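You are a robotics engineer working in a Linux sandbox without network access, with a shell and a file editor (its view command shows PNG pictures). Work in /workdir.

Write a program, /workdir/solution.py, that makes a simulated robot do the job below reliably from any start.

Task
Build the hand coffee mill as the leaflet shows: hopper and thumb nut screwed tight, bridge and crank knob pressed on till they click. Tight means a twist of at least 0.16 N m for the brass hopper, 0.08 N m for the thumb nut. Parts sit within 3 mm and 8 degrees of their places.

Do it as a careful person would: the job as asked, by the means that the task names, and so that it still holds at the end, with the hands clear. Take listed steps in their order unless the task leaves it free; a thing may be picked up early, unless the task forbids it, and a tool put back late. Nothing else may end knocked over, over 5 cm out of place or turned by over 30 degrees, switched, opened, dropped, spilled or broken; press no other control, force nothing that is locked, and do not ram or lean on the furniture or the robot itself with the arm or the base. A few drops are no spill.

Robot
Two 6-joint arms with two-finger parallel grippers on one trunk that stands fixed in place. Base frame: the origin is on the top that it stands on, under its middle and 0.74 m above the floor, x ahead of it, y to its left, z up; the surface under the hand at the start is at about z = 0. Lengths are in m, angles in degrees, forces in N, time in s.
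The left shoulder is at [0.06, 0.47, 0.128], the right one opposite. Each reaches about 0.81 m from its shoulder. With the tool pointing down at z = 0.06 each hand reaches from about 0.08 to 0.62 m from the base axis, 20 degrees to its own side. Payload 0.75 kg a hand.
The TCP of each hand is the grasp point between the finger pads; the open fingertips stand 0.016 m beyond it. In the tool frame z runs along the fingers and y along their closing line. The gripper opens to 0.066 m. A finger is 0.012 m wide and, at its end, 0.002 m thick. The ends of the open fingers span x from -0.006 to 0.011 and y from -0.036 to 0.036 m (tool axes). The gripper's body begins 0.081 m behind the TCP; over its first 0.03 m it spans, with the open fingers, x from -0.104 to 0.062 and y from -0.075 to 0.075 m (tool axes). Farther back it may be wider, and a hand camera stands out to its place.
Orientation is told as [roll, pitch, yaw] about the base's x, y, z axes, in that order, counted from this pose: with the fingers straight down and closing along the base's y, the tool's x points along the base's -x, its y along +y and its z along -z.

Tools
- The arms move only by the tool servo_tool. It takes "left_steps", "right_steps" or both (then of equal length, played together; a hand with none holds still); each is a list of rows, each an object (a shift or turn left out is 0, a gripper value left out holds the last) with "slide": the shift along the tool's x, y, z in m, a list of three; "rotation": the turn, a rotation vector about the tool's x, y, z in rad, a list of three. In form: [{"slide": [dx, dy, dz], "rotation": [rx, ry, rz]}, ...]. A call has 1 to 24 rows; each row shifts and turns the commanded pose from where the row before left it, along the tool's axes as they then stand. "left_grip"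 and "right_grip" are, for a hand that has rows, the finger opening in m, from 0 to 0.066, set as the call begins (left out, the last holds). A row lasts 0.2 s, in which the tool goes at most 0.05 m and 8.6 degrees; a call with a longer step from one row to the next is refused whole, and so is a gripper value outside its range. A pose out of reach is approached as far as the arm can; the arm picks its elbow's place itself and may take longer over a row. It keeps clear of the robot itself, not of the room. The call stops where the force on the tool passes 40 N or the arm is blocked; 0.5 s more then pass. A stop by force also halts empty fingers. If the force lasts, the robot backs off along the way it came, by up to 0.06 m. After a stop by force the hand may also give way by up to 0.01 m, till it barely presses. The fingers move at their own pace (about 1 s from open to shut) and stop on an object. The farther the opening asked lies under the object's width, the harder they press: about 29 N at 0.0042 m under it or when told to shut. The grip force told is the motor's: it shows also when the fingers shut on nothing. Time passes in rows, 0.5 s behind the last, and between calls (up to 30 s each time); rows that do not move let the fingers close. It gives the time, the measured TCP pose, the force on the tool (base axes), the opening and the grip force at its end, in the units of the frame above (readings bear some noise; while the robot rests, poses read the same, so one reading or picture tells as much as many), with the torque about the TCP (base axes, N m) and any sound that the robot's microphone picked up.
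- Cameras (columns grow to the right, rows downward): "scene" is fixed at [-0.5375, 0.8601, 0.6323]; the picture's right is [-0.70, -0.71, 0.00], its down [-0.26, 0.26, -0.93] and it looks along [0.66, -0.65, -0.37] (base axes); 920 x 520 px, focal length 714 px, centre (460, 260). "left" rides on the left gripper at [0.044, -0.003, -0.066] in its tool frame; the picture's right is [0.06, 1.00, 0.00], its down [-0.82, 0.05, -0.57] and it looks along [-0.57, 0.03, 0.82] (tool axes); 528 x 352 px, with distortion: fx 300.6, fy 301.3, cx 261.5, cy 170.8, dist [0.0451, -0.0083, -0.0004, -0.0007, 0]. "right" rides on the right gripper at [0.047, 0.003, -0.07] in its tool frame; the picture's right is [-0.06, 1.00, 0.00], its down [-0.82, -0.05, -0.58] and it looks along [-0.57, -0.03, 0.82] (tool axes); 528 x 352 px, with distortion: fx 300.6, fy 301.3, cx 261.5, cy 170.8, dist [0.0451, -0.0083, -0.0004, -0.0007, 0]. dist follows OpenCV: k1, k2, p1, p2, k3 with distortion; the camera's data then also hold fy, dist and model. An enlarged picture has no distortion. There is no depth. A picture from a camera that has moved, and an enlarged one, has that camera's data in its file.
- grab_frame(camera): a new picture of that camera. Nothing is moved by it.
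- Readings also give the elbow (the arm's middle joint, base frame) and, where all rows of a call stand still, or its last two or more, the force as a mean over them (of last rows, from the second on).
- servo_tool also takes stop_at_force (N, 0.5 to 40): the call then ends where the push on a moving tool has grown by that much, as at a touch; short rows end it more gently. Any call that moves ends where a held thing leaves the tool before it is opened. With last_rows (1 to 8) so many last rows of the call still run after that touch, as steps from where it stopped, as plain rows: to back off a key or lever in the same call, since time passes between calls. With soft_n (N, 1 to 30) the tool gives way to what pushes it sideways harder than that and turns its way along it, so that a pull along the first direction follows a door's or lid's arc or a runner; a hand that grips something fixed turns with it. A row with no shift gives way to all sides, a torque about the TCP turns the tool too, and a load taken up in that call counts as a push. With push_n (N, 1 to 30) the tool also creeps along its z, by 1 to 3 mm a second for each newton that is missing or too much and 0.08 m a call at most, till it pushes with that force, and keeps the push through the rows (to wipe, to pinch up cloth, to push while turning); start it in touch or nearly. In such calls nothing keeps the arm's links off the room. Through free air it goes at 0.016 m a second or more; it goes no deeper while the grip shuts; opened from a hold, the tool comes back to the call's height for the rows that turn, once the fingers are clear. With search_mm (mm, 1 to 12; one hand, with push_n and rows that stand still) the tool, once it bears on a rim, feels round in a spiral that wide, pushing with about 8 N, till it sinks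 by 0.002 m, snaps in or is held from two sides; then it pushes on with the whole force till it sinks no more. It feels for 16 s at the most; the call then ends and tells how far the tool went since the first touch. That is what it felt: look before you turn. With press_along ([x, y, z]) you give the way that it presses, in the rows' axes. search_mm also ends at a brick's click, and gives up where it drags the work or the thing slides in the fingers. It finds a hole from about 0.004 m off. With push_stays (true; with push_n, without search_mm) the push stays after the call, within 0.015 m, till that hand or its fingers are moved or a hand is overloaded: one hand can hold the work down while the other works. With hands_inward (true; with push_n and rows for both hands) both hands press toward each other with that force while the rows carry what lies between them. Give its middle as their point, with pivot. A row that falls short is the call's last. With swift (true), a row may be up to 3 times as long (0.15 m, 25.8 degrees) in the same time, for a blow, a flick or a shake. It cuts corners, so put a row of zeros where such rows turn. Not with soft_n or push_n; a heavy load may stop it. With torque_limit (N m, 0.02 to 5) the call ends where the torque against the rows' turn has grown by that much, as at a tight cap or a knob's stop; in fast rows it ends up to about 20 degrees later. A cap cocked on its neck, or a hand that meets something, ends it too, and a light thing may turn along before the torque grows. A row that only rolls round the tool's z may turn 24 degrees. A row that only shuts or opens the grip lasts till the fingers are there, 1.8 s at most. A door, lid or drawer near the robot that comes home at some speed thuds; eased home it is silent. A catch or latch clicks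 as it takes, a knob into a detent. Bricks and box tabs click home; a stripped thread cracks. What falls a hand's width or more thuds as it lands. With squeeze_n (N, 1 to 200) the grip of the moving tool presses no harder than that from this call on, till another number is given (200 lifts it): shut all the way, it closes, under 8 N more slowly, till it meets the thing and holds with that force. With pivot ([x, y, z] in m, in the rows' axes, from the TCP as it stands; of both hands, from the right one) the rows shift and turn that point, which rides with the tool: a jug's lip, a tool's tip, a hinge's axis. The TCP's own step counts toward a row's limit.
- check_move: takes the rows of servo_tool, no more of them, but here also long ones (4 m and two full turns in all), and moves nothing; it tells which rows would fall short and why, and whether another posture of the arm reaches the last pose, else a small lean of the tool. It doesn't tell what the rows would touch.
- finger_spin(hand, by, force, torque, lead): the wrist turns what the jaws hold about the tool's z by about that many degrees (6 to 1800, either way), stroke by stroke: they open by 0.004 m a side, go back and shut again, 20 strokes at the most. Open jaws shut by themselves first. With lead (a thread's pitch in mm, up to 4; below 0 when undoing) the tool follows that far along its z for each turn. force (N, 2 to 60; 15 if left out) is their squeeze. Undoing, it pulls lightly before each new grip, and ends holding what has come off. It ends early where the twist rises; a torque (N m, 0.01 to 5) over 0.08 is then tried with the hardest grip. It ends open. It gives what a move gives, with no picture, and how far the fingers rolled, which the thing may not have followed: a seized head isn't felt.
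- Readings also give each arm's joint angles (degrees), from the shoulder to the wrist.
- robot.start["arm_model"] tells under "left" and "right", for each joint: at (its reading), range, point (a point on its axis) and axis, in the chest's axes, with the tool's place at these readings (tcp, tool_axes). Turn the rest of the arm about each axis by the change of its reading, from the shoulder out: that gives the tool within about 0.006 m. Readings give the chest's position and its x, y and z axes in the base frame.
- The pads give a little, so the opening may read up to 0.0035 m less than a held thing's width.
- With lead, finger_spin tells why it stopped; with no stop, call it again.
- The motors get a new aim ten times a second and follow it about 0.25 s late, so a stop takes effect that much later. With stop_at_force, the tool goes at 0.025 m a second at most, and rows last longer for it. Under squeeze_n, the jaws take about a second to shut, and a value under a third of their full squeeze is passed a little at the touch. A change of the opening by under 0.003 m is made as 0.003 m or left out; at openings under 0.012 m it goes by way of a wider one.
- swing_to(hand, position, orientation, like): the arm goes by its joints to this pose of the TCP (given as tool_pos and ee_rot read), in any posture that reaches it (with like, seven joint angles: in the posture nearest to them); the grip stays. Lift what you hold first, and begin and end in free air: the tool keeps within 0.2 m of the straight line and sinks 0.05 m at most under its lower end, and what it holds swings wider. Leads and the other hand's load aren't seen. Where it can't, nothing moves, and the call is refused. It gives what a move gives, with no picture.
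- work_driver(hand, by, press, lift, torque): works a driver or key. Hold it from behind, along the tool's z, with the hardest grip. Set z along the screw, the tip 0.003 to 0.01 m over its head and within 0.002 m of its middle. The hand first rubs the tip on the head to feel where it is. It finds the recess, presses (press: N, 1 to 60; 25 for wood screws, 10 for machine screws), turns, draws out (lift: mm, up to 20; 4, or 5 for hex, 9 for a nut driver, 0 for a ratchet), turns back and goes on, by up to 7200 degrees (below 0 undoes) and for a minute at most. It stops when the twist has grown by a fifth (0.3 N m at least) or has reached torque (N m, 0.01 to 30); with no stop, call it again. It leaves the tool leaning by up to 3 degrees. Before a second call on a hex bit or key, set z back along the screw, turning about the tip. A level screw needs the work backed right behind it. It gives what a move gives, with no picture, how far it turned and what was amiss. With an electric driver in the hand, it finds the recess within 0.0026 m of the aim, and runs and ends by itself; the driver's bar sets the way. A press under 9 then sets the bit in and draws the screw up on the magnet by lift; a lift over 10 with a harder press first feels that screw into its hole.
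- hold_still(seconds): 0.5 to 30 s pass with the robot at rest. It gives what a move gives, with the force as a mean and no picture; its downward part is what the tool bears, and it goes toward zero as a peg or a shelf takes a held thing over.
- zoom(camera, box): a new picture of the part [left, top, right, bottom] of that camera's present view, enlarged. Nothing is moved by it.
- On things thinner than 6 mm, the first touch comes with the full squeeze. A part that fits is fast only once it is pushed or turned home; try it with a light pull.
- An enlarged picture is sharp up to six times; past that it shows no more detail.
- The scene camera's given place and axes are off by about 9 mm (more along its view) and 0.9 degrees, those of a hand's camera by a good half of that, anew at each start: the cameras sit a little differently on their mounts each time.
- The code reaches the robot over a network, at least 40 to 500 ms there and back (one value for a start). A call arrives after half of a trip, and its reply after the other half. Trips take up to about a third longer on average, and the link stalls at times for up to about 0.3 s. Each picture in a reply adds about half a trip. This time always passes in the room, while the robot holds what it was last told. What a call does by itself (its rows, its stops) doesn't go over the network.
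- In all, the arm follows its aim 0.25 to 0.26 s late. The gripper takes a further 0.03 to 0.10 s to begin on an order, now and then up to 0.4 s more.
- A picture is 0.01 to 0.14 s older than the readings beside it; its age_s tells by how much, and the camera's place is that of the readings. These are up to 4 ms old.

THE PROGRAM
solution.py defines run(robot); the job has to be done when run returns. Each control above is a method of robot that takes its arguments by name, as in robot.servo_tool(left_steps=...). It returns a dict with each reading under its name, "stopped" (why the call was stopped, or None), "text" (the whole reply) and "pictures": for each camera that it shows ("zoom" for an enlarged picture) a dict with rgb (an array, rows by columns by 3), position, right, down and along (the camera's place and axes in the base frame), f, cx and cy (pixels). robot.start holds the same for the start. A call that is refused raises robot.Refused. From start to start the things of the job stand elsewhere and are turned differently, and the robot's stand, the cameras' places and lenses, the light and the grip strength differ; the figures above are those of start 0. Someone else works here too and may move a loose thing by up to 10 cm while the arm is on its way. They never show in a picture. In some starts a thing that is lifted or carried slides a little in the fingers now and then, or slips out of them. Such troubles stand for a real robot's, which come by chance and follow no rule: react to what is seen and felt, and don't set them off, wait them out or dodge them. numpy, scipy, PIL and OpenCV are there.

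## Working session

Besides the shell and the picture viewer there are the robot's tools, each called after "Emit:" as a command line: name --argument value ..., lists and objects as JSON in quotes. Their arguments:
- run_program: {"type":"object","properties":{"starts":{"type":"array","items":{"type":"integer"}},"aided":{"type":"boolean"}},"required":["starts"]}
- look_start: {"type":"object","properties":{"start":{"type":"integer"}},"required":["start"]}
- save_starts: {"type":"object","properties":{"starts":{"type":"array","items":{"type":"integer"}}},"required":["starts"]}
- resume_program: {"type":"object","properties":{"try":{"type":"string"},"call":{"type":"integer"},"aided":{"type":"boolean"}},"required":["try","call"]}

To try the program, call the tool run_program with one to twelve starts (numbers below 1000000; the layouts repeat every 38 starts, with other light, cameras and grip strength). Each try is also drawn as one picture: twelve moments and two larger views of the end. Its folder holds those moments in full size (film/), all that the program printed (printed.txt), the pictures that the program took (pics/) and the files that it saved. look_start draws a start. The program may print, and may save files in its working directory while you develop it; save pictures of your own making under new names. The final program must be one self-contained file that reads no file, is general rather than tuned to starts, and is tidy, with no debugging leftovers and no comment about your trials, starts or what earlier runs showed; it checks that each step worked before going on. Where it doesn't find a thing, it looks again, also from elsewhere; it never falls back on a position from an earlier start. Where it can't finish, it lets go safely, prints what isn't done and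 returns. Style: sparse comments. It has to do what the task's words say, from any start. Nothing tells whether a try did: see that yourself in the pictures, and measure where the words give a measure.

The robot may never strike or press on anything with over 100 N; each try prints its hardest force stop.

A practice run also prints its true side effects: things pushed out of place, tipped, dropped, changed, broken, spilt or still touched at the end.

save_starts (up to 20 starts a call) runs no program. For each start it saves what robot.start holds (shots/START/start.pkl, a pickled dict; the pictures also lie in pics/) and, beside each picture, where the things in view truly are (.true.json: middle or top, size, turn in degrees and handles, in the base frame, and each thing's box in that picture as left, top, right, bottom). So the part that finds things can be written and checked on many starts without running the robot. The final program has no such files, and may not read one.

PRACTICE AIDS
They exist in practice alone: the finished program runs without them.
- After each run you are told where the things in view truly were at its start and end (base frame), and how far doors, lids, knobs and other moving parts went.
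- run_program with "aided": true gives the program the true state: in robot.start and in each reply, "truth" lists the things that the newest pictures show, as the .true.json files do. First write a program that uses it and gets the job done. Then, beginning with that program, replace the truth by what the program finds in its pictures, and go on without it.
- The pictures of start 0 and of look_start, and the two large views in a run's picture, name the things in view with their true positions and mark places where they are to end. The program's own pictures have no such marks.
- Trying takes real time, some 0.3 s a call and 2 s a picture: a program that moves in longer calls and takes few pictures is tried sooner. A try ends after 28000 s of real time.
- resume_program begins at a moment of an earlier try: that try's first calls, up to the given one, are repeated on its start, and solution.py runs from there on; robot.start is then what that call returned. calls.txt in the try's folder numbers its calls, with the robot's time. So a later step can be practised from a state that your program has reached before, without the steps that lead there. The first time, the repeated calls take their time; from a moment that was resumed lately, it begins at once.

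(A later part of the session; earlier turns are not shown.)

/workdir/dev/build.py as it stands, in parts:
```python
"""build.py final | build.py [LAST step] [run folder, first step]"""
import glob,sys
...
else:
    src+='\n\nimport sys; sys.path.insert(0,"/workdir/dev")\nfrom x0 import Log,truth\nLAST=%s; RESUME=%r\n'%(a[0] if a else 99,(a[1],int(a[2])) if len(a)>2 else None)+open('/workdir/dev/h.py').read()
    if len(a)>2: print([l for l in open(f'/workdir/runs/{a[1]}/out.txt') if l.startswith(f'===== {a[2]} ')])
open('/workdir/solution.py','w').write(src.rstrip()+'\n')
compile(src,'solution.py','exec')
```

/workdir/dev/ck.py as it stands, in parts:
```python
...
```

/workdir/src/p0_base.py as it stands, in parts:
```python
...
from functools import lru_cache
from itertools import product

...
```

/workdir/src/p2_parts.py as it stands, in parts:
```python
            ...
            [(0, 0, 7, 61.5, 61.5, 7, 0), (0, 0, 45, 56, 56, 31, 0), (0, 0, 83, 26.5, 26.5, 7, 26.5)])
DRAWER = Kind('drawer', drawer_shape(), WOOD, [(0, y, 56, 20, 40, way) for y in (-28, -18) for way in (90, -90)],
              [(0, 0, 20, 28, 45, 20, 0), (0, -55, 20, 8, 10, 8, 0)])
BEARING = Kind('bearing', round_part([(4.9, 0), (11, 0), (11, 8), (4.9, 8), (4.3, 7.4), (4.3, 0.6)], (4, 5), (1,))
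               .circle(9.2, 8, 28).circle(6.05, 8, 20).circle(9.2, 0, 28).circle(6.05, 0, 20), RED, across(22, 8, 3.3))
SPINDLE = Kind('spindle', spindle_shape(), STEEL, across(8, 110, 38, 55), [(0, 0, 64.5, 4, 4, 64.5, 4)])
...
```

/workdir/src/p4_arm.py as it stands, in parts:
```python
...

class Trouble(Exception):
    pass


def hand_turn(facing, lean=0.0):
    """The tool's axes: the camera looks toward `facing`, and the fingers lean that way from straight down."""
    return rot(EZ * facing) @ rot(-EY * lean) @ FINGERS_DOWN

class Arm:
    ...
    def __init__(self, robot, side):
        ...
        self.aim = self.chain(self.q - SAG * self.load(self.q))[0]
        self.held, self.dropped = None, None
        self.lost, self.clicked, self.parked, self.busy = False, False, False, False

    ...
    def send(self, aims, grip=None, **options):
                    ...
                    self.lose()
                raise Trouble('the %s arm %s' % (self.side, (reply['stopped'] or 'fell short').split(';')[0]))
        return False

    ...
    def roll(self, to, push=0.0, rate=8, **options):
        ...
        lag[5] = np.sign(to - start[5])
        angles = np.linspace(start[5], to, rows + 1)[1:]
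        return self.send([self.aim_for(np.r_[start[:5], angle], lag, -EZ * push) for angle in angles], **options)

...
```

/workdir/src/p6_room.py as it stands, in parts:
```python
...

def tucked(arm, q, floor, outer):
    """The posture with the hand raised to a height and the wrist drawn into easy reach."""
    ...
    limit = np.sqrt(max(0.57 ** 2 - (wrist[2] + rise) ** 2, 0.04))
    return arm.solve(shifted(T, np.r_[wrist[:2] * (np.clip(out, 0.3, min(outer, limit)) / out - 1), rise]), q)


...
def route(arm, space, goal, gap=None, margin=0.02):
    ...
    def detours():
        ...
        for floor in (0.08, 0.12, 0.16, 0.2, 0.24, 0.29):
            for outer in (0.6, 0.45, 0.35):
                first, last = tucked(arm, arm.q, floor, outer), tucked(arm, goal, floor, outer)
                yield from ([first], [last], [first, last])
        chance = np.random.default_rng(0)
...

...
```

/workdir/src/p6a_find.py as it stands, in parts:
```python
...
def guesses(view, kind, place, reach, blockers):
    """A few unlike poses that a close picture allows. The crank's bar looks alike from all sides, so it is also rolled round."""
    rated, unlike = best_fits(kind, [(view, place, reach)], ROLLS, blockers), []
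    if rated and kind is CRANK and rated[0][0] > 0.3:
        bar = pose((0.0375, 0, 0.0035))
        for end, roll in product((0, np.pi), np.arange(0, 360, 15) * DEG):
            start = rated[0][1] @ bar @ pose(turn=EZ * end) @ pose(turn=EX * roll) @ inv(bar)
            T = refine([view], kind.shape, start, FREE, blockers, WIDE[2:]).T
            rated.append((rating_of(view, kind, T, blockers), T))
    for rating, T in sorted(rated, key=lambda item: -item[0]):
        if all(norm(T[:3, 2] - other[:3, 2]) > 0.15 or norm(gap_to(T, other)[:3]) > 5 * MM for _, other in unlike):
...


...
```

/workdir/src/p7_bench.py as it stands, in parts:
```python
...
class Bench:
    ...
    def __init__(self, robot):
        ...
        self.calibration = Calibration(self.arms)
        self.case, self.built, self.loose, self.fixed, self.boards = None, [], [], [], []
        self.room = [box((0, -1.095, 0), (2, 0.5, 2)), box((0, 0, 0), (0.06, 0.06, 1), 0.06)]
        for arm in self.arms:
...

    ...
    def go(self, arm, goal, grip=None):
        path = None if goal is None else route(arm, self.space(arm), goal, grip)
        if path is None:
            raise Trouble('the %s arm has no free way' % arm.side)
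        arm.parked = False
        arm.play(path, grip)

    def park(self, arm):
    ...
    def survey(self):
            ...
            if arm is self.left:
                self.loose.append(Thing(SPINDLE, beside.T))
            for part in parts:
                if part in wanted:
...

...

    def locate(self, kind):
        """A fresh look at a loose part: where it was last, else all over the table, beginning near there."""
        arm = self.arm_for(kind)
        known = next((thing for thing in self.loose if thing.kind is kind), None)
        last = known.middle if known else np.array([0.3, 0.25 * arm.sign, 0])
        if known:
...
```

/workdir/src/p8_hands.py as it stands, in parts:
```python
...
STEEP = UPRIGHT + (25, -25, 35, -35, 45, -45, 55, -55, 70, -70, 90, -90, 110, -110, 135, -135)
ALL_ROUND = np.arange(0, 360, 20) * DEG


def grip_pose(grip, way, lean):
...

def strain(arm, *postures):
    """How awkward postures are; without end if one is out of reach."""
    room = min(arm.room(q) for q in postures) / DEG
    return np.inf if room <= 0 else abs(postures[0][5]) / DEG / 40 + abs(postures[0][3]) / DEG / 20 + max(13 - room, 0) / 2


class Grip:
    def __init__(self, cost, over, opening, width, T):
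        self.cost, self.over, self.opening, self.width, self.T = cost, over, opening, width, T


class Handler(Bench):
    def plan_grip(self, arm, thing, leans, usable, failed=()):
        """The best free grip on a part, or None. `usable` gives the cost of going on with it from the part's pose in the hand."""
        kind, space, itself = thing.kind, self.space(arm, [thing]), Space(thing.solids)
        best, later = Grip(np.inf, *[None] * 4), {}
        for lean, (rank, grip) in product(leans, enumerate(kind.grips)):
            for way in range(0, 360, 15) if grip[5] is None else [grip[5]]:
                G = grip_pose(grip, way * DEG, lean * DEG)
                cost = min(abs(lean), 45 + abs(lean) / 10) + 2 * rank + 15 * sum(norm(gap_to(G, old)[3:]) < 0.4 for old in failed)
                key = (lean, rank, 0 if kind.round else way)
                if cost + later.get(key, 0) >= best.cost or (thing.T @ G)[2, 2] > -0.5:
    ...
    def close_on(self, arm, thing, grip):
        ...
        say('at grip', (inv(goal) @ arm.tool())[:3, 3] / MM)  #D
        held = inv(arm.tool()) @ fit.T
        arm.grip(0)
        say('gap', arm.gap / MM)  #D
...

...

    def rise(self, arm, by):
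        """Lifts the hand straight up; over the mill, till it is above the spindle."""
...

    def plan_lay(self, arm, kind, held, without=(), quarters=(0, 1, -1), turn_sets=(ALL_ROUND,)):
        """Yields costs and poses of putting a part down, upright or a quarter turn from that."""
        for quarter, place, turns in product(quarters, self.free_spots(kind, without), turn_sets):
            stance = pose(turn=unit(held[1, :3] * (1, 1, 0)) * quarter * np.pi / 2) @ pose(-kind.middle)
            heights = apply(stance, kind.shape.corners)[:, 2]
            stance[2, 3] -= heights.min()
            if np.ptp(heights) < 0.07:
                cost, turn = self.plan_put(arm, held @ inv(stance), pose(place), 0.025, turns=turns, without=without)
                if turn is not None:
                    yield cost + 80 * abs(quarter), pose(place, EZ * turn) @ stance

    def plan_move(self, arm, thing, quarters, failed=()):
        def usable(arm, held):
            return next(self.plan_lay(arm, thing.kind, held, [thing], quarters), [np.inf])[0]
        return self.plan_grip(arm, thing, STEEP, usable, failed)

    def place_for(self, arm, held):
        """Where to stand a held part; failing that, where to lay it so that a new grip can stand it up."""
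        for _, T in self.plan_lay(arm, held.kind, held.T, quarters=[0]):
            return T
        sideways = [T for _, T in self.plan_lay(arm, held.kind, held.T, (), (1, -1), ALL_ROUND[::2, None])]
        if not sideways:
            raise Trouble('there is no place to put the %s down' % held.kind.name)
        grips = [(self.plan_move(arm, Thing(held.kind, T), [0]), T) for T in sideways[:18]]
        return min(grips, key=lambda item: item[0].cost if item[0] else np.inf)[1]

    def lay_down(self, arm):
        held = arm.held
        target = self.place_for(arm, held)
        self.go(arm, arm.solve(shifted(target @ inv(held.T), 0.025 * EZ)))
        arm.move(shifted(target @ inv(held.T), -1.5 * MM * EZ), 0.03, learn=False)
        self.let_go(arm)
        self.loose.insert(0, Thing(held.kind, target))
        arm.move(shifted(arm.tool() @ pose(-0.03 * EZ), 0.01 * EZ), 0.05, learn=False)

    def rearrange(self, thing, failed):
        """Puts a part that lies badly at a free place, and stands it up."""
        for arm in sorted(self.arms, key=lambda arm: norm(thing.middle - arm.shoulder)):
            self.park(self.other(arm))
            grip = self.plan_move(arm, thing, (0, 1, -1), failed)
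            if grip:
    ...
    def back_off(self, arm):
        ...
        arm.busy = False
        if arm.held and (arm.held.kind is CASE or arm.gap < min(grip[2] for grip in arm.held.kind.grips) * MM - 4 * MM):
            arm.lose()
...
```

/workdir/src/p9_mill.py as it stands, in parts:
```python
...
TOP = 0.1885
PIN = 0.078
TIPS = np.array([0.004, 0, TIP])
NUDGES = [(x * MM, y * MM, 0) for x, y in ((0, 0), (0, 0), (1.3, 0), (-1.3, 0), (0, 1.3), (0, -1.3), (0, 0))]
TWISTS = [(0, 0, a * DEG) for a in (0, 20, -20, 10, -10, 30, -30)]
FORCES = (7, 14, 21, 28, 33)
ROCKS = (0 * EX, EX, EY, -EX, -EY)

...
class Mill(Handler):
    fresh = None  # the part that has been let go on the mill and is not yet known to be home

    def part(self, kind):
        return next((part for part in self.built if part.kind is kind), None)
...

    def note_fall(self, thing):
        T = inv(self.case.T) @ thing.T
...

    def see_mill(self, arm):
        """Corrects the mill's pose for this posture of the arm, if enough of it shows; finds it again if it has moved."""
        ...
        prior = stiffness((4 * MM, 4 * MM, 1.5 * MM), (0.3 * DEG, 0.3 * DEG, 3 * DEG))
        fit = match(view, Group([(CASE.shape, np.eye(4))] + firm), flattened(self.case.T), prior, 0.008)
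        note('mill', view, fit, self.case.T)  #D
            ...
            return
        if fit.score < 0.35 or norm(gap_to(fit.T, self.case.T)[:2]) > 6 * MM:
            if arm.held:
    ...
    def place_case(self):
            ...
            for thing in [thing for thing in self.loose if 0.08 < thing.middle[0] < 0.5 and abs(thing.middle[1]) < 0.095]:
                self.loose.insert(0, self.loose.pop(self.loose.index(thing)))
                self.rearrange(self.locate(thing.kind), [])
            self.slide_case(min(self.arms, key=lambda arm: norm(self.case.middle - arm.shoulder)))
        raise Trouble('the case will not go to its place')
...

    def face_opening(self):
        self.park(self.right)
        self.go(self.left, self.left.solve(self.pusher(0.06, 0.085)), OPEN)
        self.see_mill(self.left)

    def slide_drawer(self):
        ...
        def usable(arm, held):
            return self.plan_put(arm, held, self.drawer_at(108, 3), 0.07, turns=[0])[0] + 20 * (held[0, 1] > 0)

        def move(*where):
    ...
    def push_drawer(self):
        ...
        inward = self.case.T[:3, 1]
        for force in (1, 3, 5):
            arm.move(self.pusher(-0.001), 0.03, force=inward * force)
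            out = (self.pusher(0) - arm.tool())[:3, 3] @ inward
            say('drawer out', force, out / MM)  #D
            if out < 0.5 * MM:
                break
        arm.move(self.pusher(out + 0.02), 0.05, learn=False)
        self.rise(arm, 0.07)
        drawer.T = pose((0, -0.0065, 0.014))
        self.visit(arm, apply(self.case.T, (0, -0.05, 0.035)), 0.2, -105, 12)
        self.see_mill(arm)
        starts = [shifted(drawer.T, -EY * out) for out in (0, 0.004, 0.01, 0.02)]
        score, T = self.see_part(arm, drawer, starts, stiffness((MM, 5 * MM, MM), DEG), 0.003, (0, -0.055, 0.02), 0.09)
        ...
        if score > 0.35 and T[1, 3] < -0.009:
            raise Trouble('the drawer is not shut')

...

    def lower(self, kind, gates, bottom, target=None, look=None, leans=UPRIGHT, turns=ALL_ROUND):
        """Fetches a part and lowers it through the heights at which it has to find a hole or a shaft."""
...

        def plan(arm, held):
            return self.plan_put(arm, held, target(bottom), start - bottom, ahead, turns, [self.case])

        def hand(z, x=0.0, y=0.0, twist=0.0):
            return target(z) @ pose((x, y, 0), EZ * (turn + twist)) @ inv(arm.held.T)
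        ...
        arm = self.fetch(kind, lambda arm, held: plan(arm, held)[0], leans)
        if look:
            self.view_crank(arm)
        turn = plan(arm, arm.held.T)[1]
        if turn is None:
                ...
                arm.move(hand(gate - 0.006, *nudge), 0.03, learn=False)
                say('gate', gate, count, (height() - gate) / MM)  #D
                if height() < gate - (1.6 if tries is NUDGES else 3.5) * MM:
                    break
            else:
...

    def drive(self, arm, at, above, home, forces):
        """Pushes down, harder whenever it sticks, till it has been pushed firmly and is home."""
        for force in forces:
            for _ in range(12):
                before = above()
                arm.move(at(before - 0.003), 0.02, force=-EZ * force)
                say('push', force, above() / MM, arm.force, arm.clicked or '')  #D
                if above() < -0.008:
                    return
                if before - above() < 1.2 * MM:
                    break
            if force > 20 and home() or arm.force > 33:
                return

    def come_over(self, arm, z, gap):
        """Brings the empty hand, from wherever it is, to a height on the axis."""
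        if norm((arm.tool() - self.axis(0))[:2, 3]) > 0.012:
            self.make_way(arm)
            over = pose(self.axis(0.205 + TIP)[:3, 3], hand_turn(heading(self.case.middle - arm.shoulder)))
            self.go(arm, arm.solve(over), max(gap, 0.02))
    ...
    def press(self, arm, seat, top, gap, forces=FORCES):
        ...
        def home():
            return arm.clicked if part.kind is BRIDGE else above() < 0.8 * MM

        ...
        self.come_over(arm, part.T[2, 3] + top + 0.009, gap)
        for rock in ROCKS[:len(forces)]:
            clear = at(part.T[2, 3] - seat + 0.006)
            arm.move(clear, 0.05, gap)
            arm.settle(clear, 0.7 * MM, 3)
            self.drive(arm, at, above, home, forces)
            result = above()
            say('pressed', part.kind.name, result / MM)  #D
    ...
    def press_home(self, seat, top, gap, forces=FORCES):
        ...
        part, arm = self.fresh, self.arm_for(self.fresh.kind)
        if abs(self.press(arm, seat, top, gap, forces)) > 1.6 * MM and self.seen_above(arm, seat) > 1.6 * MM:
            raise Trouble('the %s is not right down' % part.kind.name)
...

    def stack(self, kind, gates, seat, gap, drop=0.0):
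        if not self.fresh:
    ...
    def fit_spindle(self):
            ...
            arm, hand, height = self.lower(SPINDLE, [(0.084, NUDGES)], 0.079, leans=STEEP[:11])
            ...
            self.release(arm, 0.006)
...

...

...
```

```bash
cd /workdir
grep -h "^at grip" runs/04[12]*/out.txt | tr -d '[]' | awk '{m=sqrt($3*$3+$4*$4); print int(m*2)/2, int($5*2)/2}' | awk '{a[$1]++; b[$2]++} END{for(k in a) printf "xy%s:%d ",k,a[k]; print ""; for(k in b) printf "z%s:%d ",k,b[k]; print ""}'
python3 - <<'E'
import re
def sub(f,a,b,n=1):
    s=open(f).read(); assert s.count(a)>=1,(f,a); assert n==0 or s.count(a)==n,(f,a,s.count(a)); open(f,'w').write(s.replace(a,b))
f='src/p0_base.py'
sub(f,'from itertools import product','from itertools import islice, product')
f='src/p2_parts.py'
sub(f,"""DRAWER = Kind('drawer', drawer_shape(), WOOD, [(0, y, 56, 20, 40, way) for y in (-28, -18) for way in (90, -90)],
""","""DRAWER = Kind('drawer', drawer_shape(), WOOD,
              [(x, y, width, 20, 40, way) for x, y, width in ((0, -28, 56), (0, -18, 56), (26, 0, 3.1), (-26, 0, 3.1)) for way in (90, -90)]
              + [(0, 43.5, 3.1, 20, 40, way) for way in (0, 180)],
""")
f='src/p4_arm.py'
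sub(f,"""class Trouble(Exception):
    pass
""","""class Trouble(Exception):
    pass


class Overload(Trouble):
    pass
""")
sub(f,"""        self.held, self.dropped = None, None
""","""        self.held, self.dropped, self.width = None, None, 0.0
""")
sub(f,"""                raise Trouble('the %s arm %s' % (self.side, (reply['stopped'] or 'fell short').split(';')[0]))
""","""                error = Overload if 'force on the tool passed' in reply['text'] else Trouble
                raise error('the %s arm %s' % (self.side, (reply['stopped'] or 'fell short').split(';')[0]))
""")
sub(f,"""        angles = np.linspace(start[5], to, rows + 1)[1:]
""","""        angles = np.r_[np.linspace(start[5], to, rows + 1)[1:], [to] * 4]
""")
f='src/p6_room.py'
sub(f,"""def tucked(arm, q, floor, outer):""","""def tucked(arm, q, floor, outer, inner=0.3):""")
sub(f,"np.clip(out, 0.3, min(outer, limit))","np.clip(out, inner, min(outer, limit))")
sub(f,"""            for outer in (0.6, 0.45, 0.35):
                first, last = tucked(arm, arm.q, floor, outer), tucked(arm, goal, floor, outer)
""","""            for span in ((0.6, 0.3), (0.45, 0.3), (0.35, 0.3), (0.6, 0.1)):
                first, last = tucked(arm, arm.q, floor, *span), tucked(arm, goal, floor, *span)
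""")
f='src/p7_bench.py'
sub(f,"""        path = None if goal is None else route(arm, self.space(arm), goal, grip)
        if path is None:
            raise Trouble('the %s arm has no free way' % arm.side)
        arm.parked = False
        arm.play(path, grip)
""","""        for margin in () if goal is None else (0.02, 0.012, 0.006):
            path = route(arm, self.space(arm), goal, grip, margin)
            if path:
                arm.parked = False
                return arm.play(path, grip)
        raise Trouble('the %s arm has no free way' % arm.side)
""")
f='src/p6a_find.py'
sub(f,'''    """A few unlike poses that a close picture allows. The crank's bar looks alike from all sides, so it is also rolled round."""
    rated, unlike = best_fits(kind, [(view, place, reach)], ROLLS, blockers), []
    if rated and kind is CRANK and rated[0][0] > 0.3:
        bar = pose((0.0375, 0, 0.0035))
        for end, roll in product((0, np.pi), np.arange(0, 360, 15) * DEG):
            start = rated[0][1] @ bar @ pose(turn=EZ * end) @ pose(turn=EX * roll) @ inv(bar)
            T = refine([view], kind.shape, start, FREE, blockers, WIDE[2:]).T
            rated.append((rating_of(view, kind, T, blockers), T))
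''','''    """A few unlike poses that a close picture allows: the best one is also tried in every other stance."""
    rated, unlike, starts = best_fits(kind, [(view, place, reach)], ROLLS, blockers), [], []
    rating, best = rated[0] if rated else (0, None)
    if kind is CRANK and rating > 0.3:
        bar = pose((0.0375, 0, 0.0035))
        starts = [best @ bar @ pose(turn=EZ * end) @ pose(turn=EX * roll) @ inv(bar)
                  for end, roll in product((0, np.pi), np.arange(0, 360, 15) * DEG)]
    elif kind.round and 0.2 < rating < 0.75:
        pixel = view.pixels(apply(best, kind.middle))
        starts = [shifted(T, view.at_height(pixel, apply(T, kind.middle)[2] + place[2]) * (1, 1, 0) + EZ * place[2])
                  for T in stances(kind, ROLLS)]
    for start in starts:
        T = refine([view], kind.shape, start, FREE, blockers, WIDE[0 if kind.round else 2:]).T
        rated.append((rating_of(view, kind, T, blockers), T))
''')
E
cd dev; time python3 t11.py | cut -c1-170 | sed 's/np.float64//g'
```

```text
xy0.5:72 xy1.5:6 xy0:116 xy1:27 xy2:4 xy4:1 xy5:1 
z-4.5:1 z0.5:37 z1.5:1 z-0.5:34 z-1.5:3 z-1:8 z-2:3 z0:127 z1:13 
738 [ 0.52 -0.25  0.01] 89.0 90 [((0.84), 179, 91, [520.0, -248.0, 13.0]), ((0.78), -1, 89, [521.0, -248.0, 13.0]), ((0.41), 149, 28, [522.0
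740 [ 0.52 -0.25  0.01] 89.0 90 [((0.81), 179, 91, [520.0, -246.0, 12.0]), ((0.8), -1, 89, [521.0, -246.0, 12.0]), ((0.51), 37, 29, [521.0, 
761 [ 0.25 -0.2   0.02] -75.0 90 [((0.83), 15, 90, [252.0, -199.0, 21.0]), ((0.56), -9, 43, [254.0, -197.0, 19.0]), ((0.55), -168, 97, [256.
763 [ 0.25 -0.2   0.02] -75.0 90 [((0.83), -165, 91, [251.0, -198.0, 22.0]), ((0.78), 15, 89, [252.0, -197.0, 22.0]), ((0.5), 30, 23, [259.0
769 [ 0.25 -0.2   0.02] -75.0 90 [((0.83), 15, 90, [252.0, -199.0, 21.0]), ((0.81), -165, 90, [252.0, -198.0, 21.0]), ((0.57), -4, 44, [252.
771 [ 0.25 -0.2   0.02] -75.0 90 [((0.8), 15, 89, [251.0, -198.0, 22.0]), ((0.77), -165, 91, [251.0, -198.0, 22.0]), ((0.48), 85, 22, [254.0
778 [ 0.25 -0.2   0.02] -75.0 90 [((0.82), -165, 90, [252.0, -198.0, 22.0]), ((0.54), 15, 90, [254.0, -197.0, 15.0]), ((0.48), 133, 28, [258
780 [ 0.25 -0.2   0.02] -75.0 90 [((0.81), 15, 89, [251.0, -198.0, 21.0]), ((0.8), -165, 91, [250.0, -198.0, 22.0]), ((0.48), 69, 24, [251.0
787 [ 0.25 -0.2   0.02] -75.0 90 [((0.54), -165, 95, [254.0, -197.0, 15.0]), ((0.53), 15, 90, [253.0, -197.0, 15.0]), ((0.53), 117, 47, [258
793 [ 0.25 -0.2   0.02] -75.0 90 [((0.61), -164, 88, [253.0, -197.0, 16.0]), ((0.54), 16, 90, [253.0, -197.0, 16.0]), ((0.49), 116, 47, [258
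795 [ 0.25 -0.2   0.02] -75.0 90 [((0.8), 15, 89, [251.0, -198.0, 22.0]), ((0.78), -165, 91, [251.0, -198.0, 22.0]), ((0.47), 66, 23, [252.0
802 [ 0.25 -0.2   0.02] -75.0 90 [((0.58), -165, 95, [254.0, -197.0, 16.0]), ((0.54), 114, 47, [258.0, -193.0, 1.0]), ((0.52), 4, 54, [254.0
804 [ 0.25 -0.2   0.02] -75.0 90 [((0.81), 15, 89, [251.0, -198.0, 22.0]), ((0.8), -165, 91, [251.0, -198.0, 22.0]), ((0.49), 85, 21, [254.0
908 [ 0.25 -0.2   0.02] -75.0 90 [((0.53), 3, 54, [255.0, -195.0, 12.0]), ((0.49), 116, 48, [258.0, -191.0, -1.0]), ((0.43), 135, 27, [257.0
910 [ 0.25 -0.2   0.02] -75.0 90 [((0.79), 15, 89, [252.0, -198.0, 21.0]), ((0.79), -165, 91, [251.0, -198.0, 21.0]), ((0.47), 85, 22, [255.
917 [ 0.25 -0.2   0.02] -75.0 90 [((0.81), 14, 90, [252.0, -199.0, 21.0]), ((0.81), -165, 90, [252.0, -198.0, 20.0]), ((0.56), -4, 44, [252.
919 [ 0.25 -0.2   0.02] -75.0 90 [((0.8), 15, 89, [251.0, -198.0, 21.0]), ((0.8), -164, 91, [251.0, -198.0, 21.0]), ((0.46), 95, 23, [256.0,
926 [ 0.25 -0.2   0.02] -75.0 90 [((0.81), 15, 90, [252.0, -198.0, 21.0]), ((0.79), -165, 90, [252.0, -198.0, 20.0]), ((0.54), 121, 48, [255
928 [ 0.25 -0.2   0.02] -75.0 90 [((0.83), -165, 91, [251.0, -198.0, 23.0]), ((0.79), 15, 89, [252.0, -197.0, 22.0]), ((0.49), 33, 23, [260.
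934 [ 0.25 -0.2   0.02] -75.0 90 [((0.83), 14, 90, [252.0, -199.0, 21.0]), ((0.82), -165, 90, [252.0, -198.0, 21.0]), ((0.52), 139, 30, [255
936 [ 0.25 -0.2   0.02] -75.0 90 [((0.8), 15, 89, [251.0, -197.0, 21.0]), ((0.79), -165, 91, [251.0, -197.0, 21.0]), ((0.47), 95, 22, [255.0
real	0m9.851s
user	0m9.862s
sys	0m0.088s
```

```bash
cd /workdir; cat > dev/ed.py <<'E'
def sub(f,a,b,n=1):
    f='/workdir/src/'+[x for x in __import__('os').listdir('/workdir/src') if x.startswith(f+'_')][0]
    s=open(f).read(); assert s.count(a)>=1,(f,a); assert n==0 or s.count(a)==n,(f,a,s.count(a)); open(f,'w').write(s.replace(a,b))
def swap(f,start,end,new):
    f='/workdir/src/'+[x for x in __import__('os').listdir('/workdir/src') if x.startswith(f+'_')][0]
    s=open(f).read(); assert s.count(start)==1,(f,start); i=s.index(start); j=s.index(end,i+1) if end else len(s); open(f,'w').write(s[:i]+new+s[j:])
E
cd dev; python3 - <<'E'
from ed import *
sub('p6a',"""        starts = [shifted(T, view.at_height(pixel, apply(T, kind.middle)[2] + place[2]) * (1, 1, 0) + EZ * place[2])
                  for T in stances(kind, ROLLS)]
""","""        starts = [shifted(T, view.at_height(pixel, apply(T, kind.middle)[2] + z) * (1, 1, 0) + EZ * z)
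                  for T in stances(kind, ROLLS) for z in place[2] + np.array([-0.005, 0.003])]
""")
swap('p8','def strain(','class Grip:','''def strain(arm, *postures):
    """How awkward postures are; without end if one is out of reach or brings the hand against its own shoulder."""
    room = min(arm.room(q) for q in postures) / DEG
    if room <= 0:
        return np.inf
    hand = np.vstack([placed(arm.tool(q), hand_balls(60)) for q in postures])
    cramp = max(0.122 - (np.linalg.norm(hand[:, :3] - arm.shoulder, axis=1) - hand[:, 3]).min(), 0) / MM
    return abs(postures[0][5]) / DEG / 40 + abs(postures[0][3]) / DEG / 20 + max(13 - room, 0) / 2 + (cramp if cramp < 25 else np.inf)


''')
sub('p8','''class Handler(Bench):
    def plan_grip(self, arm, thing, leans, usable, failed=()):
''','''class Handler(Bench):
    def __init__(self, robot):
        super().__init__(robot)
        self.purposes, self.tried = {}, []

    def plan_grip(self, arm, thing, leans, usable):
''')
sub('p8',"""        best, later = Grip(np.inf, *[None] * 4), {}
""","""        best, later = Grip(np.inf, *[None] * 4), {}
        failed = [T for kind_tried, T in self.tried if kind_tried is kind]
""")
sub('p8',"""                cost = min(abs(lean), 45 + abs(lean) / 10) + 2 * rank + 15 * sum(norm(gap_to(G, old)[3:]) < 0.4 for old in failed)
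""","""                cost = min(abs(lean), 45 + abs(lean) / 10) + 2 * rank + 20 * sum(norm(gap_to(thing.T @ G, T) / ALIKE) < 1 for T in failed)
""")
sub('p8',"""ALL_ROUND = np.arange(0, 360, 20) * DEG
""","""ALL_ROUND = np.arange(0, 360, 20) * DEG
ALIKE = np.r_[[0.02] * 3, [0.45] * 3]
""")
swap('p8',"        held = inv(arm.tool()) @ fit.T\n","    def rise(",'''        held, arm.width = inv(arm.tool()) @ fit.T, grip.width
        if arm.miss(goal) < 3 * MM:
            arm.grip(0)
            say('gap', arm.gap / MM)  #D
        if not -3.5 * MM < arm.gap - grip.width < 1.5 * MM:
            arm.grip(grip.opening)
            arm.move(goal @ pose(-0.03 * EZ), 0.05)
            return False
        arm.held = Thing(kind, shifted(held, -EY * (held @ grip.T)[1, 3]))
        return True

    def take(self, arm, thing, grip):
        self.tried.append((thing.kind, thing.T @ grip.T))
        if not self.close_on(arm, thing, grip):
            return False
        self.tried.pop()
        self.loose.remove(thing)
        self.rise(arm, 0.04 if thing.kind is SPINDLE else 0.02)
        self.see_held(arm)
        return True

''')
swap('p8',"    def plan_lay(","    def note_fall(",'''    def plan_lay(self, arm, kind, held, without=(), quarters=(0, 1, -1), turn_sets=(ALL_ROUND,)):
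        """Yields costs and poses of putting a part down, upright or a quarter turn from that."""
        for quarter in quarters:
            stance = pose(turn=unit(held[1, :3] * (1, 1, 0)) * quarter * np.pi / 2) @ pose(-kind.middle)
            foot = apply(stance, kind.shape.corners)[:, 2].min()
            drop = max(foot - placed(stance @ inv(held), hand_balls(30))[:, 2].min(), 0)
            stance[2, 3] += drop - foot
            places = [self.holder.T[:3, 3]] if kind is SPINDLE and not quarter else self.free_spots(kind, without)
            for place, turns in product(places if drop < 0.01 else (), turn_sets):
                cost, turn = self.plan_put(arm, held @ inv(stance), pose(place), 0.04, turns=turns, without=without)
                if turn is not None:
                    yield cost + 80 * abs(quarter) + 5 * drop / MM, pose(place, EZ * turn) @ stance

    def plan_move(self, arm, thing, quarters=(0, 1, -1)):
        def usable(arm, held):
            return next(self.plan_lay(arm, thing.kind, held, [thing], quarters), [np.inf])[0]
        return self.plan_grip(arm, thing, STEEP, usable)

    def onward(self, thing):
        """The cost of the next grip on a part: to stand it up if it lies, else to build with it."""
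        arm = self.arm_for(thing.kind)
        if tilt_of(thing.T) > 0.1:
            grip = self.plan_move(arm, thing, [0])
        else:
            grip = self.plan_grip(arm, thing, *self.purposes.get(thing.kind, (UPRIGHT, lambda arm, held: 0)))
        return grip.cost if grip else np.inf

    def place_for(self, arm, held):
        """Where to stand a held part; else where to lay it so that a new grip can stand it up; else just as it is held."""
        kind = held.kind
        for quarters in ([0], [1, -1]):
            turn_sets = [ALL_ROUND] if kind.round and not any(quarters) else ALL_ROUND[::2, None]
            options = list(islice(self.plan_lay(arm, kind, held.T, (), quarters, turn_sets), 18))
            if options:
                return min(options, key=lambda option: option[0] + self.onward(Thing(kind, option[1])))[1]
        place = self.free_spots(kind, ())[0]
        tool = pose(place, hand_turn(heading(place - arm.shoulder)))
        lowest = min(apply(tool @ held.T, kind.shape.corners)[:, 2].min(), place[2] - TIP)
        return shifted(tool @ held.T, EZ * (place[2] - lowest))

    def lay_down(self, arm):
        self.make_way(arm)
        held = arm.held
        target = self.place_for(arm, held)
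        self.go(arm, arm.solve(shifted(target @ inv(held.T), 0.04 * EZ)))
        arm.settle(shifted(target @ inv(held.T), 0.032 * EZ), MM, 3)
        arm.move(shifted(target @ inv(held.T), -1.5 * MM * EZ), 0.03, learn=False)
        self.let_go(arm)
        self.loose.insert(0, Thing(held.kind, target))
        arm.move(shifted(arm.tool() @ pose(-0.03 * EZ), 0.01 * EZ), 0.05, learn=False)

    def rearrange(self, thing):
        """Stands a part that lies badly at a free place; if it is hemmed in, a neighbour goes first."""
        near = sorted((other for other in self.loose if other.kind is not SPINDLE and other is not thing),
                      key=lambda other: norm(other.middle - thing.middle) - other.kind.size / 2)
        for other in [thing] + [other for other in near[:2] if norm(other.middle - thing.middle) < 0.12]:
            for arm in sorted(self.arms, key=lambda arm: norm(other.middle - arm.shoulder)):
                if self.plan_move(arm, other):
                    self.make_way(arm)
                    other = other if other is thing else self.locate(other.kind, other)
                    grip = self.plan_move(arm, other)
                    if grip and self.take(arm, other, grip):
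                        self.lay_down(arm)
                    return
        raise Trouble('the %s cannot be gripped where it lies' % thing.kind.name)

    def fetch(self, kind, usable, leans=UPRIGHT):
        arm, self.purposes[kind] = self.arm_for(kind), (leans, usable)
        if arm.held:
            self.lay_down(arm)
        for _ in range(8):
            thing = self.locate(kind)
            grip = self.plan_grip(arm, thing, leans, usable)
            if grip is None:
                self.rearrange(thing)
            elif self.take(arm, thing, grip):
                return arm
        raise Trouble('the %s could not be taken' % kind.name)

''')
sub('p8',"arm.gap < min(grip[2] for grip in arm.held.kind.grips) * MM - 4 * MM):","arm.gap < max(arm.width - 4 * MM, MM)):")
sub('p7',"""    def locate(self, kind):""","""    def locate(self, kind, known=None):""")
sub('p7',"""        known = next((thing for thing in self.loose if thing.kind is kind), None)
""","""        known = known or next((thing for thing in self.loose if thing.kind is kind), None)
""")
sub('p7',"""        self.case, self.built, self.loose, self.fixed, self.boards = None, [], [], [], []
""","""        self.case, self.holder, self.built, self.loose, self.fixed, self.boards = None, None, [], [], [], []
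""")
sub('p7',"""                self.loose.append(Thing(SPINDLE, beside.T))
""","""                self.holder = beside
                self.loose.append(Thing(SPINDLE, beside.T))
""")
sub('p9',"""                self.loose.insert(0, self.loose.pop(self.loose.index(thing)))
                self.rearrange(self.locate(thing.kind), [])
""","""                self.rearrange(self.locate(thing.kind, thing))
""")
sub('p9',"FORCES = (7, 14, 21, 28, 33)\n","FORCES = np.array([7, 14, 21, 26])\n")
sub('p9',"""    def face_opening(self):
        self.park(self.right)
""","""    def face_opening(self):
        if not self.at_site(1.8):
            self.place_case()
        self.park(self.right)
""")
sub('p9',"""            return self.plan_put(arm, held, self.drawer_at(108, 3), 0.07, turns=[0])[0] + 20 * (held[0, 1] > 0)
""","""            if abs(held[1, 3]) > 0.01 or abs(held[1, 0]) < 0.7:
                return np.inf
            return self.plan_put(arm, held, self.drawer_at(108, 3), 0.07, turns=[0])[0] + 20 * (held[0, 1] > 0)
""")
sub('p9',"        for force in (1, 3, 5):\n","        for force in (1, 2.5 + self.effort):\n")
sub('p9',"""            if out < 0.5 * MM:
                break
""","""            if out < 1.2 * MM and not self.effort:
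                break
""")
sub('p9',"""        self.visit(arm, apply(self.case.T, (0, -0.05, 0.035)), 0.2, -105, 12)
        self.see_mill(arm)
""","""        self.visit(arm, apply(self.case.T, (0, -0.05, 0.035)), 0.2, -105, 12)
        self.see_mill(arm, 0.014)
""")
sub('p9',"    def see_mill(self, arm):","    def see_mill(self, arm, reach=0.008):")
sub('p9',"flattened(self.case.T), prior, 0.008)","flattened(self.case.T), prior, reach)")
sub('p9',"norm(gap_to(fit.T, self.case.T)[:2]) > 6 * MM:","norm(gap_to(fit.T, self.case.T)[:2]) > 0.8 * reach:")
sub('p9',"""    fresh = None  # the part that has been let go on the mill and is not yet known to be home
""","""    fresh = None  # the part that has been let go on the mill and is not yet known to be home
    effort = 0  # how often the present step has failed
""")
sub('p9',"def lower(self, kind, gates, bottom, target=None, look=None, leans=UPRIGHT, turns=ALL_ROUND):","def lower(self, kind, gates, bottom, target=None, look=None, first=None, leans=UPRIGHT, turns=ALL_ROUND):")
sub('p9',"""        def plan(arm, held):
            return""","""        def plan(arm, held):
            if kind is CRANK and held[0, 0] > -0.5:
                return np.inf, None
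            return""")
sub('p9',"""        if look:
            self.view_crank(arm)
""","""        if first:
            first()
""")
sub('p9',"""                say('gate', gate, count, (height() - gate) / MM)  #D
                if height() < gate - (1.6 if tries is NUDGES else 3.5) * MM:
""","""                if tries is TWISTS and -4 * MM < height() - gate < -1.6 * MM:
                    arm.move(hand(gate - 0.008, *nudge), 0.03, learn=False)
                say('gate', gate, count, (height() - gate) / MM)  #D
                if height() < gate - (4 if tries is TWISTS else 1.6) * MM:
""")
swap('p9',"    def drive(","    def come_over(",'''    def drive(self, arm, at, above, home, forces):
        """Pushes down, harder whenever it sticks, till it has been pushed firmly and is home."""
        for force in forces:
            for _ in range(12):
                before = above()
                try:
                    arm.move(at(before - 0.003), 0.02, force=-EZ * force)
                except Overload:
                    say('push', force, above() / MM, 99)  #D
                    return
                say('push', force, above() / MM, arm.force, arm.clicked or '')  #D
                if above() < -0.008 or force > 20 and home():
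                    return
                if before - above() < 1.2 * MM:
                    break
            if arm.force > 27:
                return

''')
sub('p9',"else above() < 0.8 * MM","else above() < MM + 0.02 * gap")
sub('p9',"""        for rock in ROCKS[:len(forces)]:
""","""        for count, rock in enumerate(ROCKS[:len(forces) + 1]):
""")
sub('p9',"self.drive(arm, at, above, home, forces)\n            result","self.drive(arm, at, above, home, forces * (1 + 0.05 * count))\n            result")
swap('p9',"        if abs(self.press(arm, seat, top, gap, forces)) > 1.6","    def stack(",'''        if abs(self.press(arm, seat, top, gap, forces)) > 1.3 * MM + 0.02 * gap:
            above = self.seen_above(arm, seat)
            if above > 4 * MM and part.kind is CRANK:
                self.disown('has not found the flats of the spindle')
            if above > 1.6 * MM:
                raise Trouble('the %s is not right down' % part.kind.name)
        part.T[2, 3] = seat

''')
sub('p9',"lambda: height() < 0.066, FORCES)","lambda: height() < 0.072, FORCES[:3])")
sub('p9',"np.clip(np.median(idle), 0.04, 0.14)","np.clip(np.median(idle), 0.06, 0.15)")
sub('p9',"0.2, 0.28, 2.5)","0.2, 0.26, 1.5)")
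sub('p9',"0.15, 0.13, 4)","0.15, 0.12, 4)")
sub('p9',"0.008, (5,))","0.008, FORCES[:1] - 2)")
sub('p9',"""        return self.case.T @ pose(level(angle) * PIN + (out, 0, 0.181), hand_turn(np.pi, 80 * DEG)) @ pose(0.003 * EX, EZ * np.pi)
""","""        place = apply(self.case.T, level(angle) * PIN + 0.181 * EZ) - out * level(INWARD)
        return pose(place, hand_turn(INWARD, 80 * DEG)) @ pose(0.003 * EX, EZ * np.pi)
""")
sub('p9',"PIN = 0.078\n","PIN = 0.078\nINWARD = -98 * DEG\n")
sub('p9',"turn = self.case.T[:3, :3] @ hand_turn(np.pi, 88 * DEG) @ rot(-EZ * 90 * DEG)","turn = hand_turn(INWARD, 88 * DEG) @ rot(-EZ * 90 * DEG)")
sub('p9',"""        self.hold_crank()
        if not self.fresh:
            self.lower(NUT, [(TOP, NUDGES)], 0.184)
            self.release(arm)
""","""        if self.fresh:
            self.hold_crank()
        else:
            self.lower(NUT, [(TOP, NUDGES)], 0.184, first=self.hold_crank)
            self.release(arm)
""")
sub('p9',"""            arm = self.lower(KNOB, [(0.195, NUDGES)], 0.178, self.pin, self.see_crank, STEEP[:7])[0]
""","""            arm = self.right
            self.lower(KNOB, [(0.195, NUDGES)], 0.178, self.pin, self.see_crank, lambda: self.view_crank(arm), STEEP[:7])
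""")
sub('p9',"""        for _ in range(4):
            try:
                step()
                self.fresh = None
                return True
""","""        for self.effort in range(6):
            try:
                step()
                self.fresh, self.purposes, self.tried = None, {}, []
                return True
""")
E
cat > t13.py <<'E'
from ck import *
for run,n in [('042_start62',720),('042_start44',896)]:
    m=ck(run,14); arm=m.left; arm.q=lastq(run,n,'left'); arm.gap=OPEN
    m.right.q=m.right.solve(pose((0.33,-0.39,0.26),hand_turn(0.3))); sp=m.space(arm)
    for a in (-20,0,20):
        goal=arm.solve(m.fork(a*DEG,0.047)); p=route(arm,sp,goal,0.03); print((goal/DEG).round(),p and len(p))
        T=pose(turn=EZ*a*DEG)@pose((PIN,0,0.178)); goal=arm.solve(pose(apply(m.case.T@T,0.0115*EZ),hand_turn(INWARD,88*DEG)@rot(-EZ*90*DEG))@pose((-0.003,0,-0.051))); p=route(arm,sp,goal,OPEN); print('   ',(goal/DEG).round(),p and len(p))
print(inv(grip_pose(CRANK.grips[0],0,0))[0,0],inv(grip_pose(CRANK.grips[0],np.pi,0))[0,0],inv(grip_pose(CRANK.grips[-1],np.pi/2,0))[0,0])
E
python3 t13.py
```

```text
[ 39.  -4. 141. 106.  63.  43.] 31
    [ 37.  -2. 142. 112.  72. -53.] 27
[ 43.  -8. 145. 110.  61.  41.] 31
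    [ 41.  -5. 146. 115.  70. -55.] 19
[ 49. -10. 148. 116.  57.  39.] 29
    [ 47.  -7. 149. 121.  66. -57.] 20
[ 38.  -4. 140. 108.  64.  44.] 33
    [ 36.  -1. 141. 114.  72. -51.] 28
[ 41.  -8. 144. 112.  62.  43.] 31
    [ 39.  -5. 145. 117.  71. -53.] 19
[ 47. -11. 147. 117.  58.  41.] 29
    [ 45.  -8. 149. 122.  68. -55.] 20
-1.0 1.0 -6.123233995736766e-17
```

```bash
cd /workdir/dev; python3 - <<'E'
from ed import *
sub('p8',"""        self.tried.pop()
        self.loose.remove(thing)
        self.rise(arm, 0.04 if thing.kind is SPINDLE else 0.02)
        self.see_held(arm)
""","""        self.loose.remove(thing)
        self.rise(arm, 0.04 if thing.kind is SPINDLE else 0.02)
        self.see_held(arm)
        self.tried.pop()
""")
sub('p9',"    effort = 0  # how often the present step has failed\n","    drawer_forces = (1, 2.5)\n")
sub('p9',"for force in (1, 2.5 + self.effort):","for force in self.drawer_forces:")
sub('p9',"if out < 1.2 * MM and not self.effort:","if out < 1.2 * MM:")
sub('p9',"""            raise Trouble('the drawer is not shut')""","""            self.drawer_forces = (3, self.drawer_forces[1] + 1.5)
            raise Trouble('the drawer is not shut')""")
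sub('p9',"for self.effort in range(6):","for _ in range(6):")
sub('p9',"""        for arm in self.arms:
            self.park(arm)
""","""        for arm in self.arms:
            if arm.held:
                self.lay_down(arm)
            self.park(arm)
""")
s=open('build.py').read()
s=s.replace("""src+='\\n\\nimport sys; sys.path.insert(0,"/workdir/dev")\\nfrom x0 import Log,truth\\nLAST""","""x=open('/workdir/dev/x0.py').read(); src+='\\n\\n'+x[x.index('def truth('):x.index('def load(')]+'LAST""")
open('build.py','w').write(s)
E
cd ..; python3 dev/build.py 99; grep -c "workdir" solution.py; cd dev; time python3 t10.py 2>&1 | cut -c1-220
```

```text
1
0 thumb nut [ 0.46 -0.15  0.01] 2.0 [136 p15 l0 t90][41 p55 l35 t0] [58 p38 l55 t0] [51 p56 l35 t0] [43 p55 l35 t0] 13
5 crank knob [ 0.47 -0.45  0.01] -6.0 [135 p0 l0 t90][43 p56 l35 t0] [44 p55 l35 t0] [58 p47 l45 t0] [137 p20 l20 t90][43 p56 l35 t0] 24
6 thumb nut [ 0.52 -0.25  0.01] 89.0 [147 p20 l20 t90][45 p55 l35 t0] -- [56 p45 l45 t0] -- 14
9 crank knob [ 0.41 -0.14  0.01] -172.0 [135 p0 l0 t90][43 p56 l35 t0] [57 p47 l45 t0] [44 p56 l35 t0] [54 p47 l45 t0] 14
20 crank [ 0.39 -0.16  0.01] -1.0 [144 p4 l0 t90][50 p55 l35 t0] [145 p4 l0 t90][50 p55 l35 t0] [75 p35 l55 t0] -- 12
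27 spacer [ 0.21 -0.43  0.01] -47.0 [144 p25 l20 t90][44 p55 l35 t0] [91 p38 l55 t0] [149 p25 l20 t90][45 p55 l35 t0] [151 p15 l0 t90][45 p55 l35 t0] 35
32 crank knob [ 0.38 -0.14  0.01] -2.0 [65 p45 l45 t0] [52 p47 l45 t0] [58 p55 l35 t0] [52 p47 l45 t0] 7
33 bearing [0.26 0.13 0.01] 179.0 [48 p56 l35 t0] [66 p47 l45 t0] [136 p15 l0 t90][41 p55 l35 t0] [135 p15 l0 t90][41 p55 l35 t0] 21
34 thumb nut [ 0.4  -0.44  0.01] 13.0 [133 p25 l20 t90][42 p55 l35 t0] [43 p55 l35 t0] [68 p38 l55 t0] [136 p0 l0 t90][43 p55 l35 t0] 22
real	2m43.318s
user	2m42.759s
sys	0m0.076s
```

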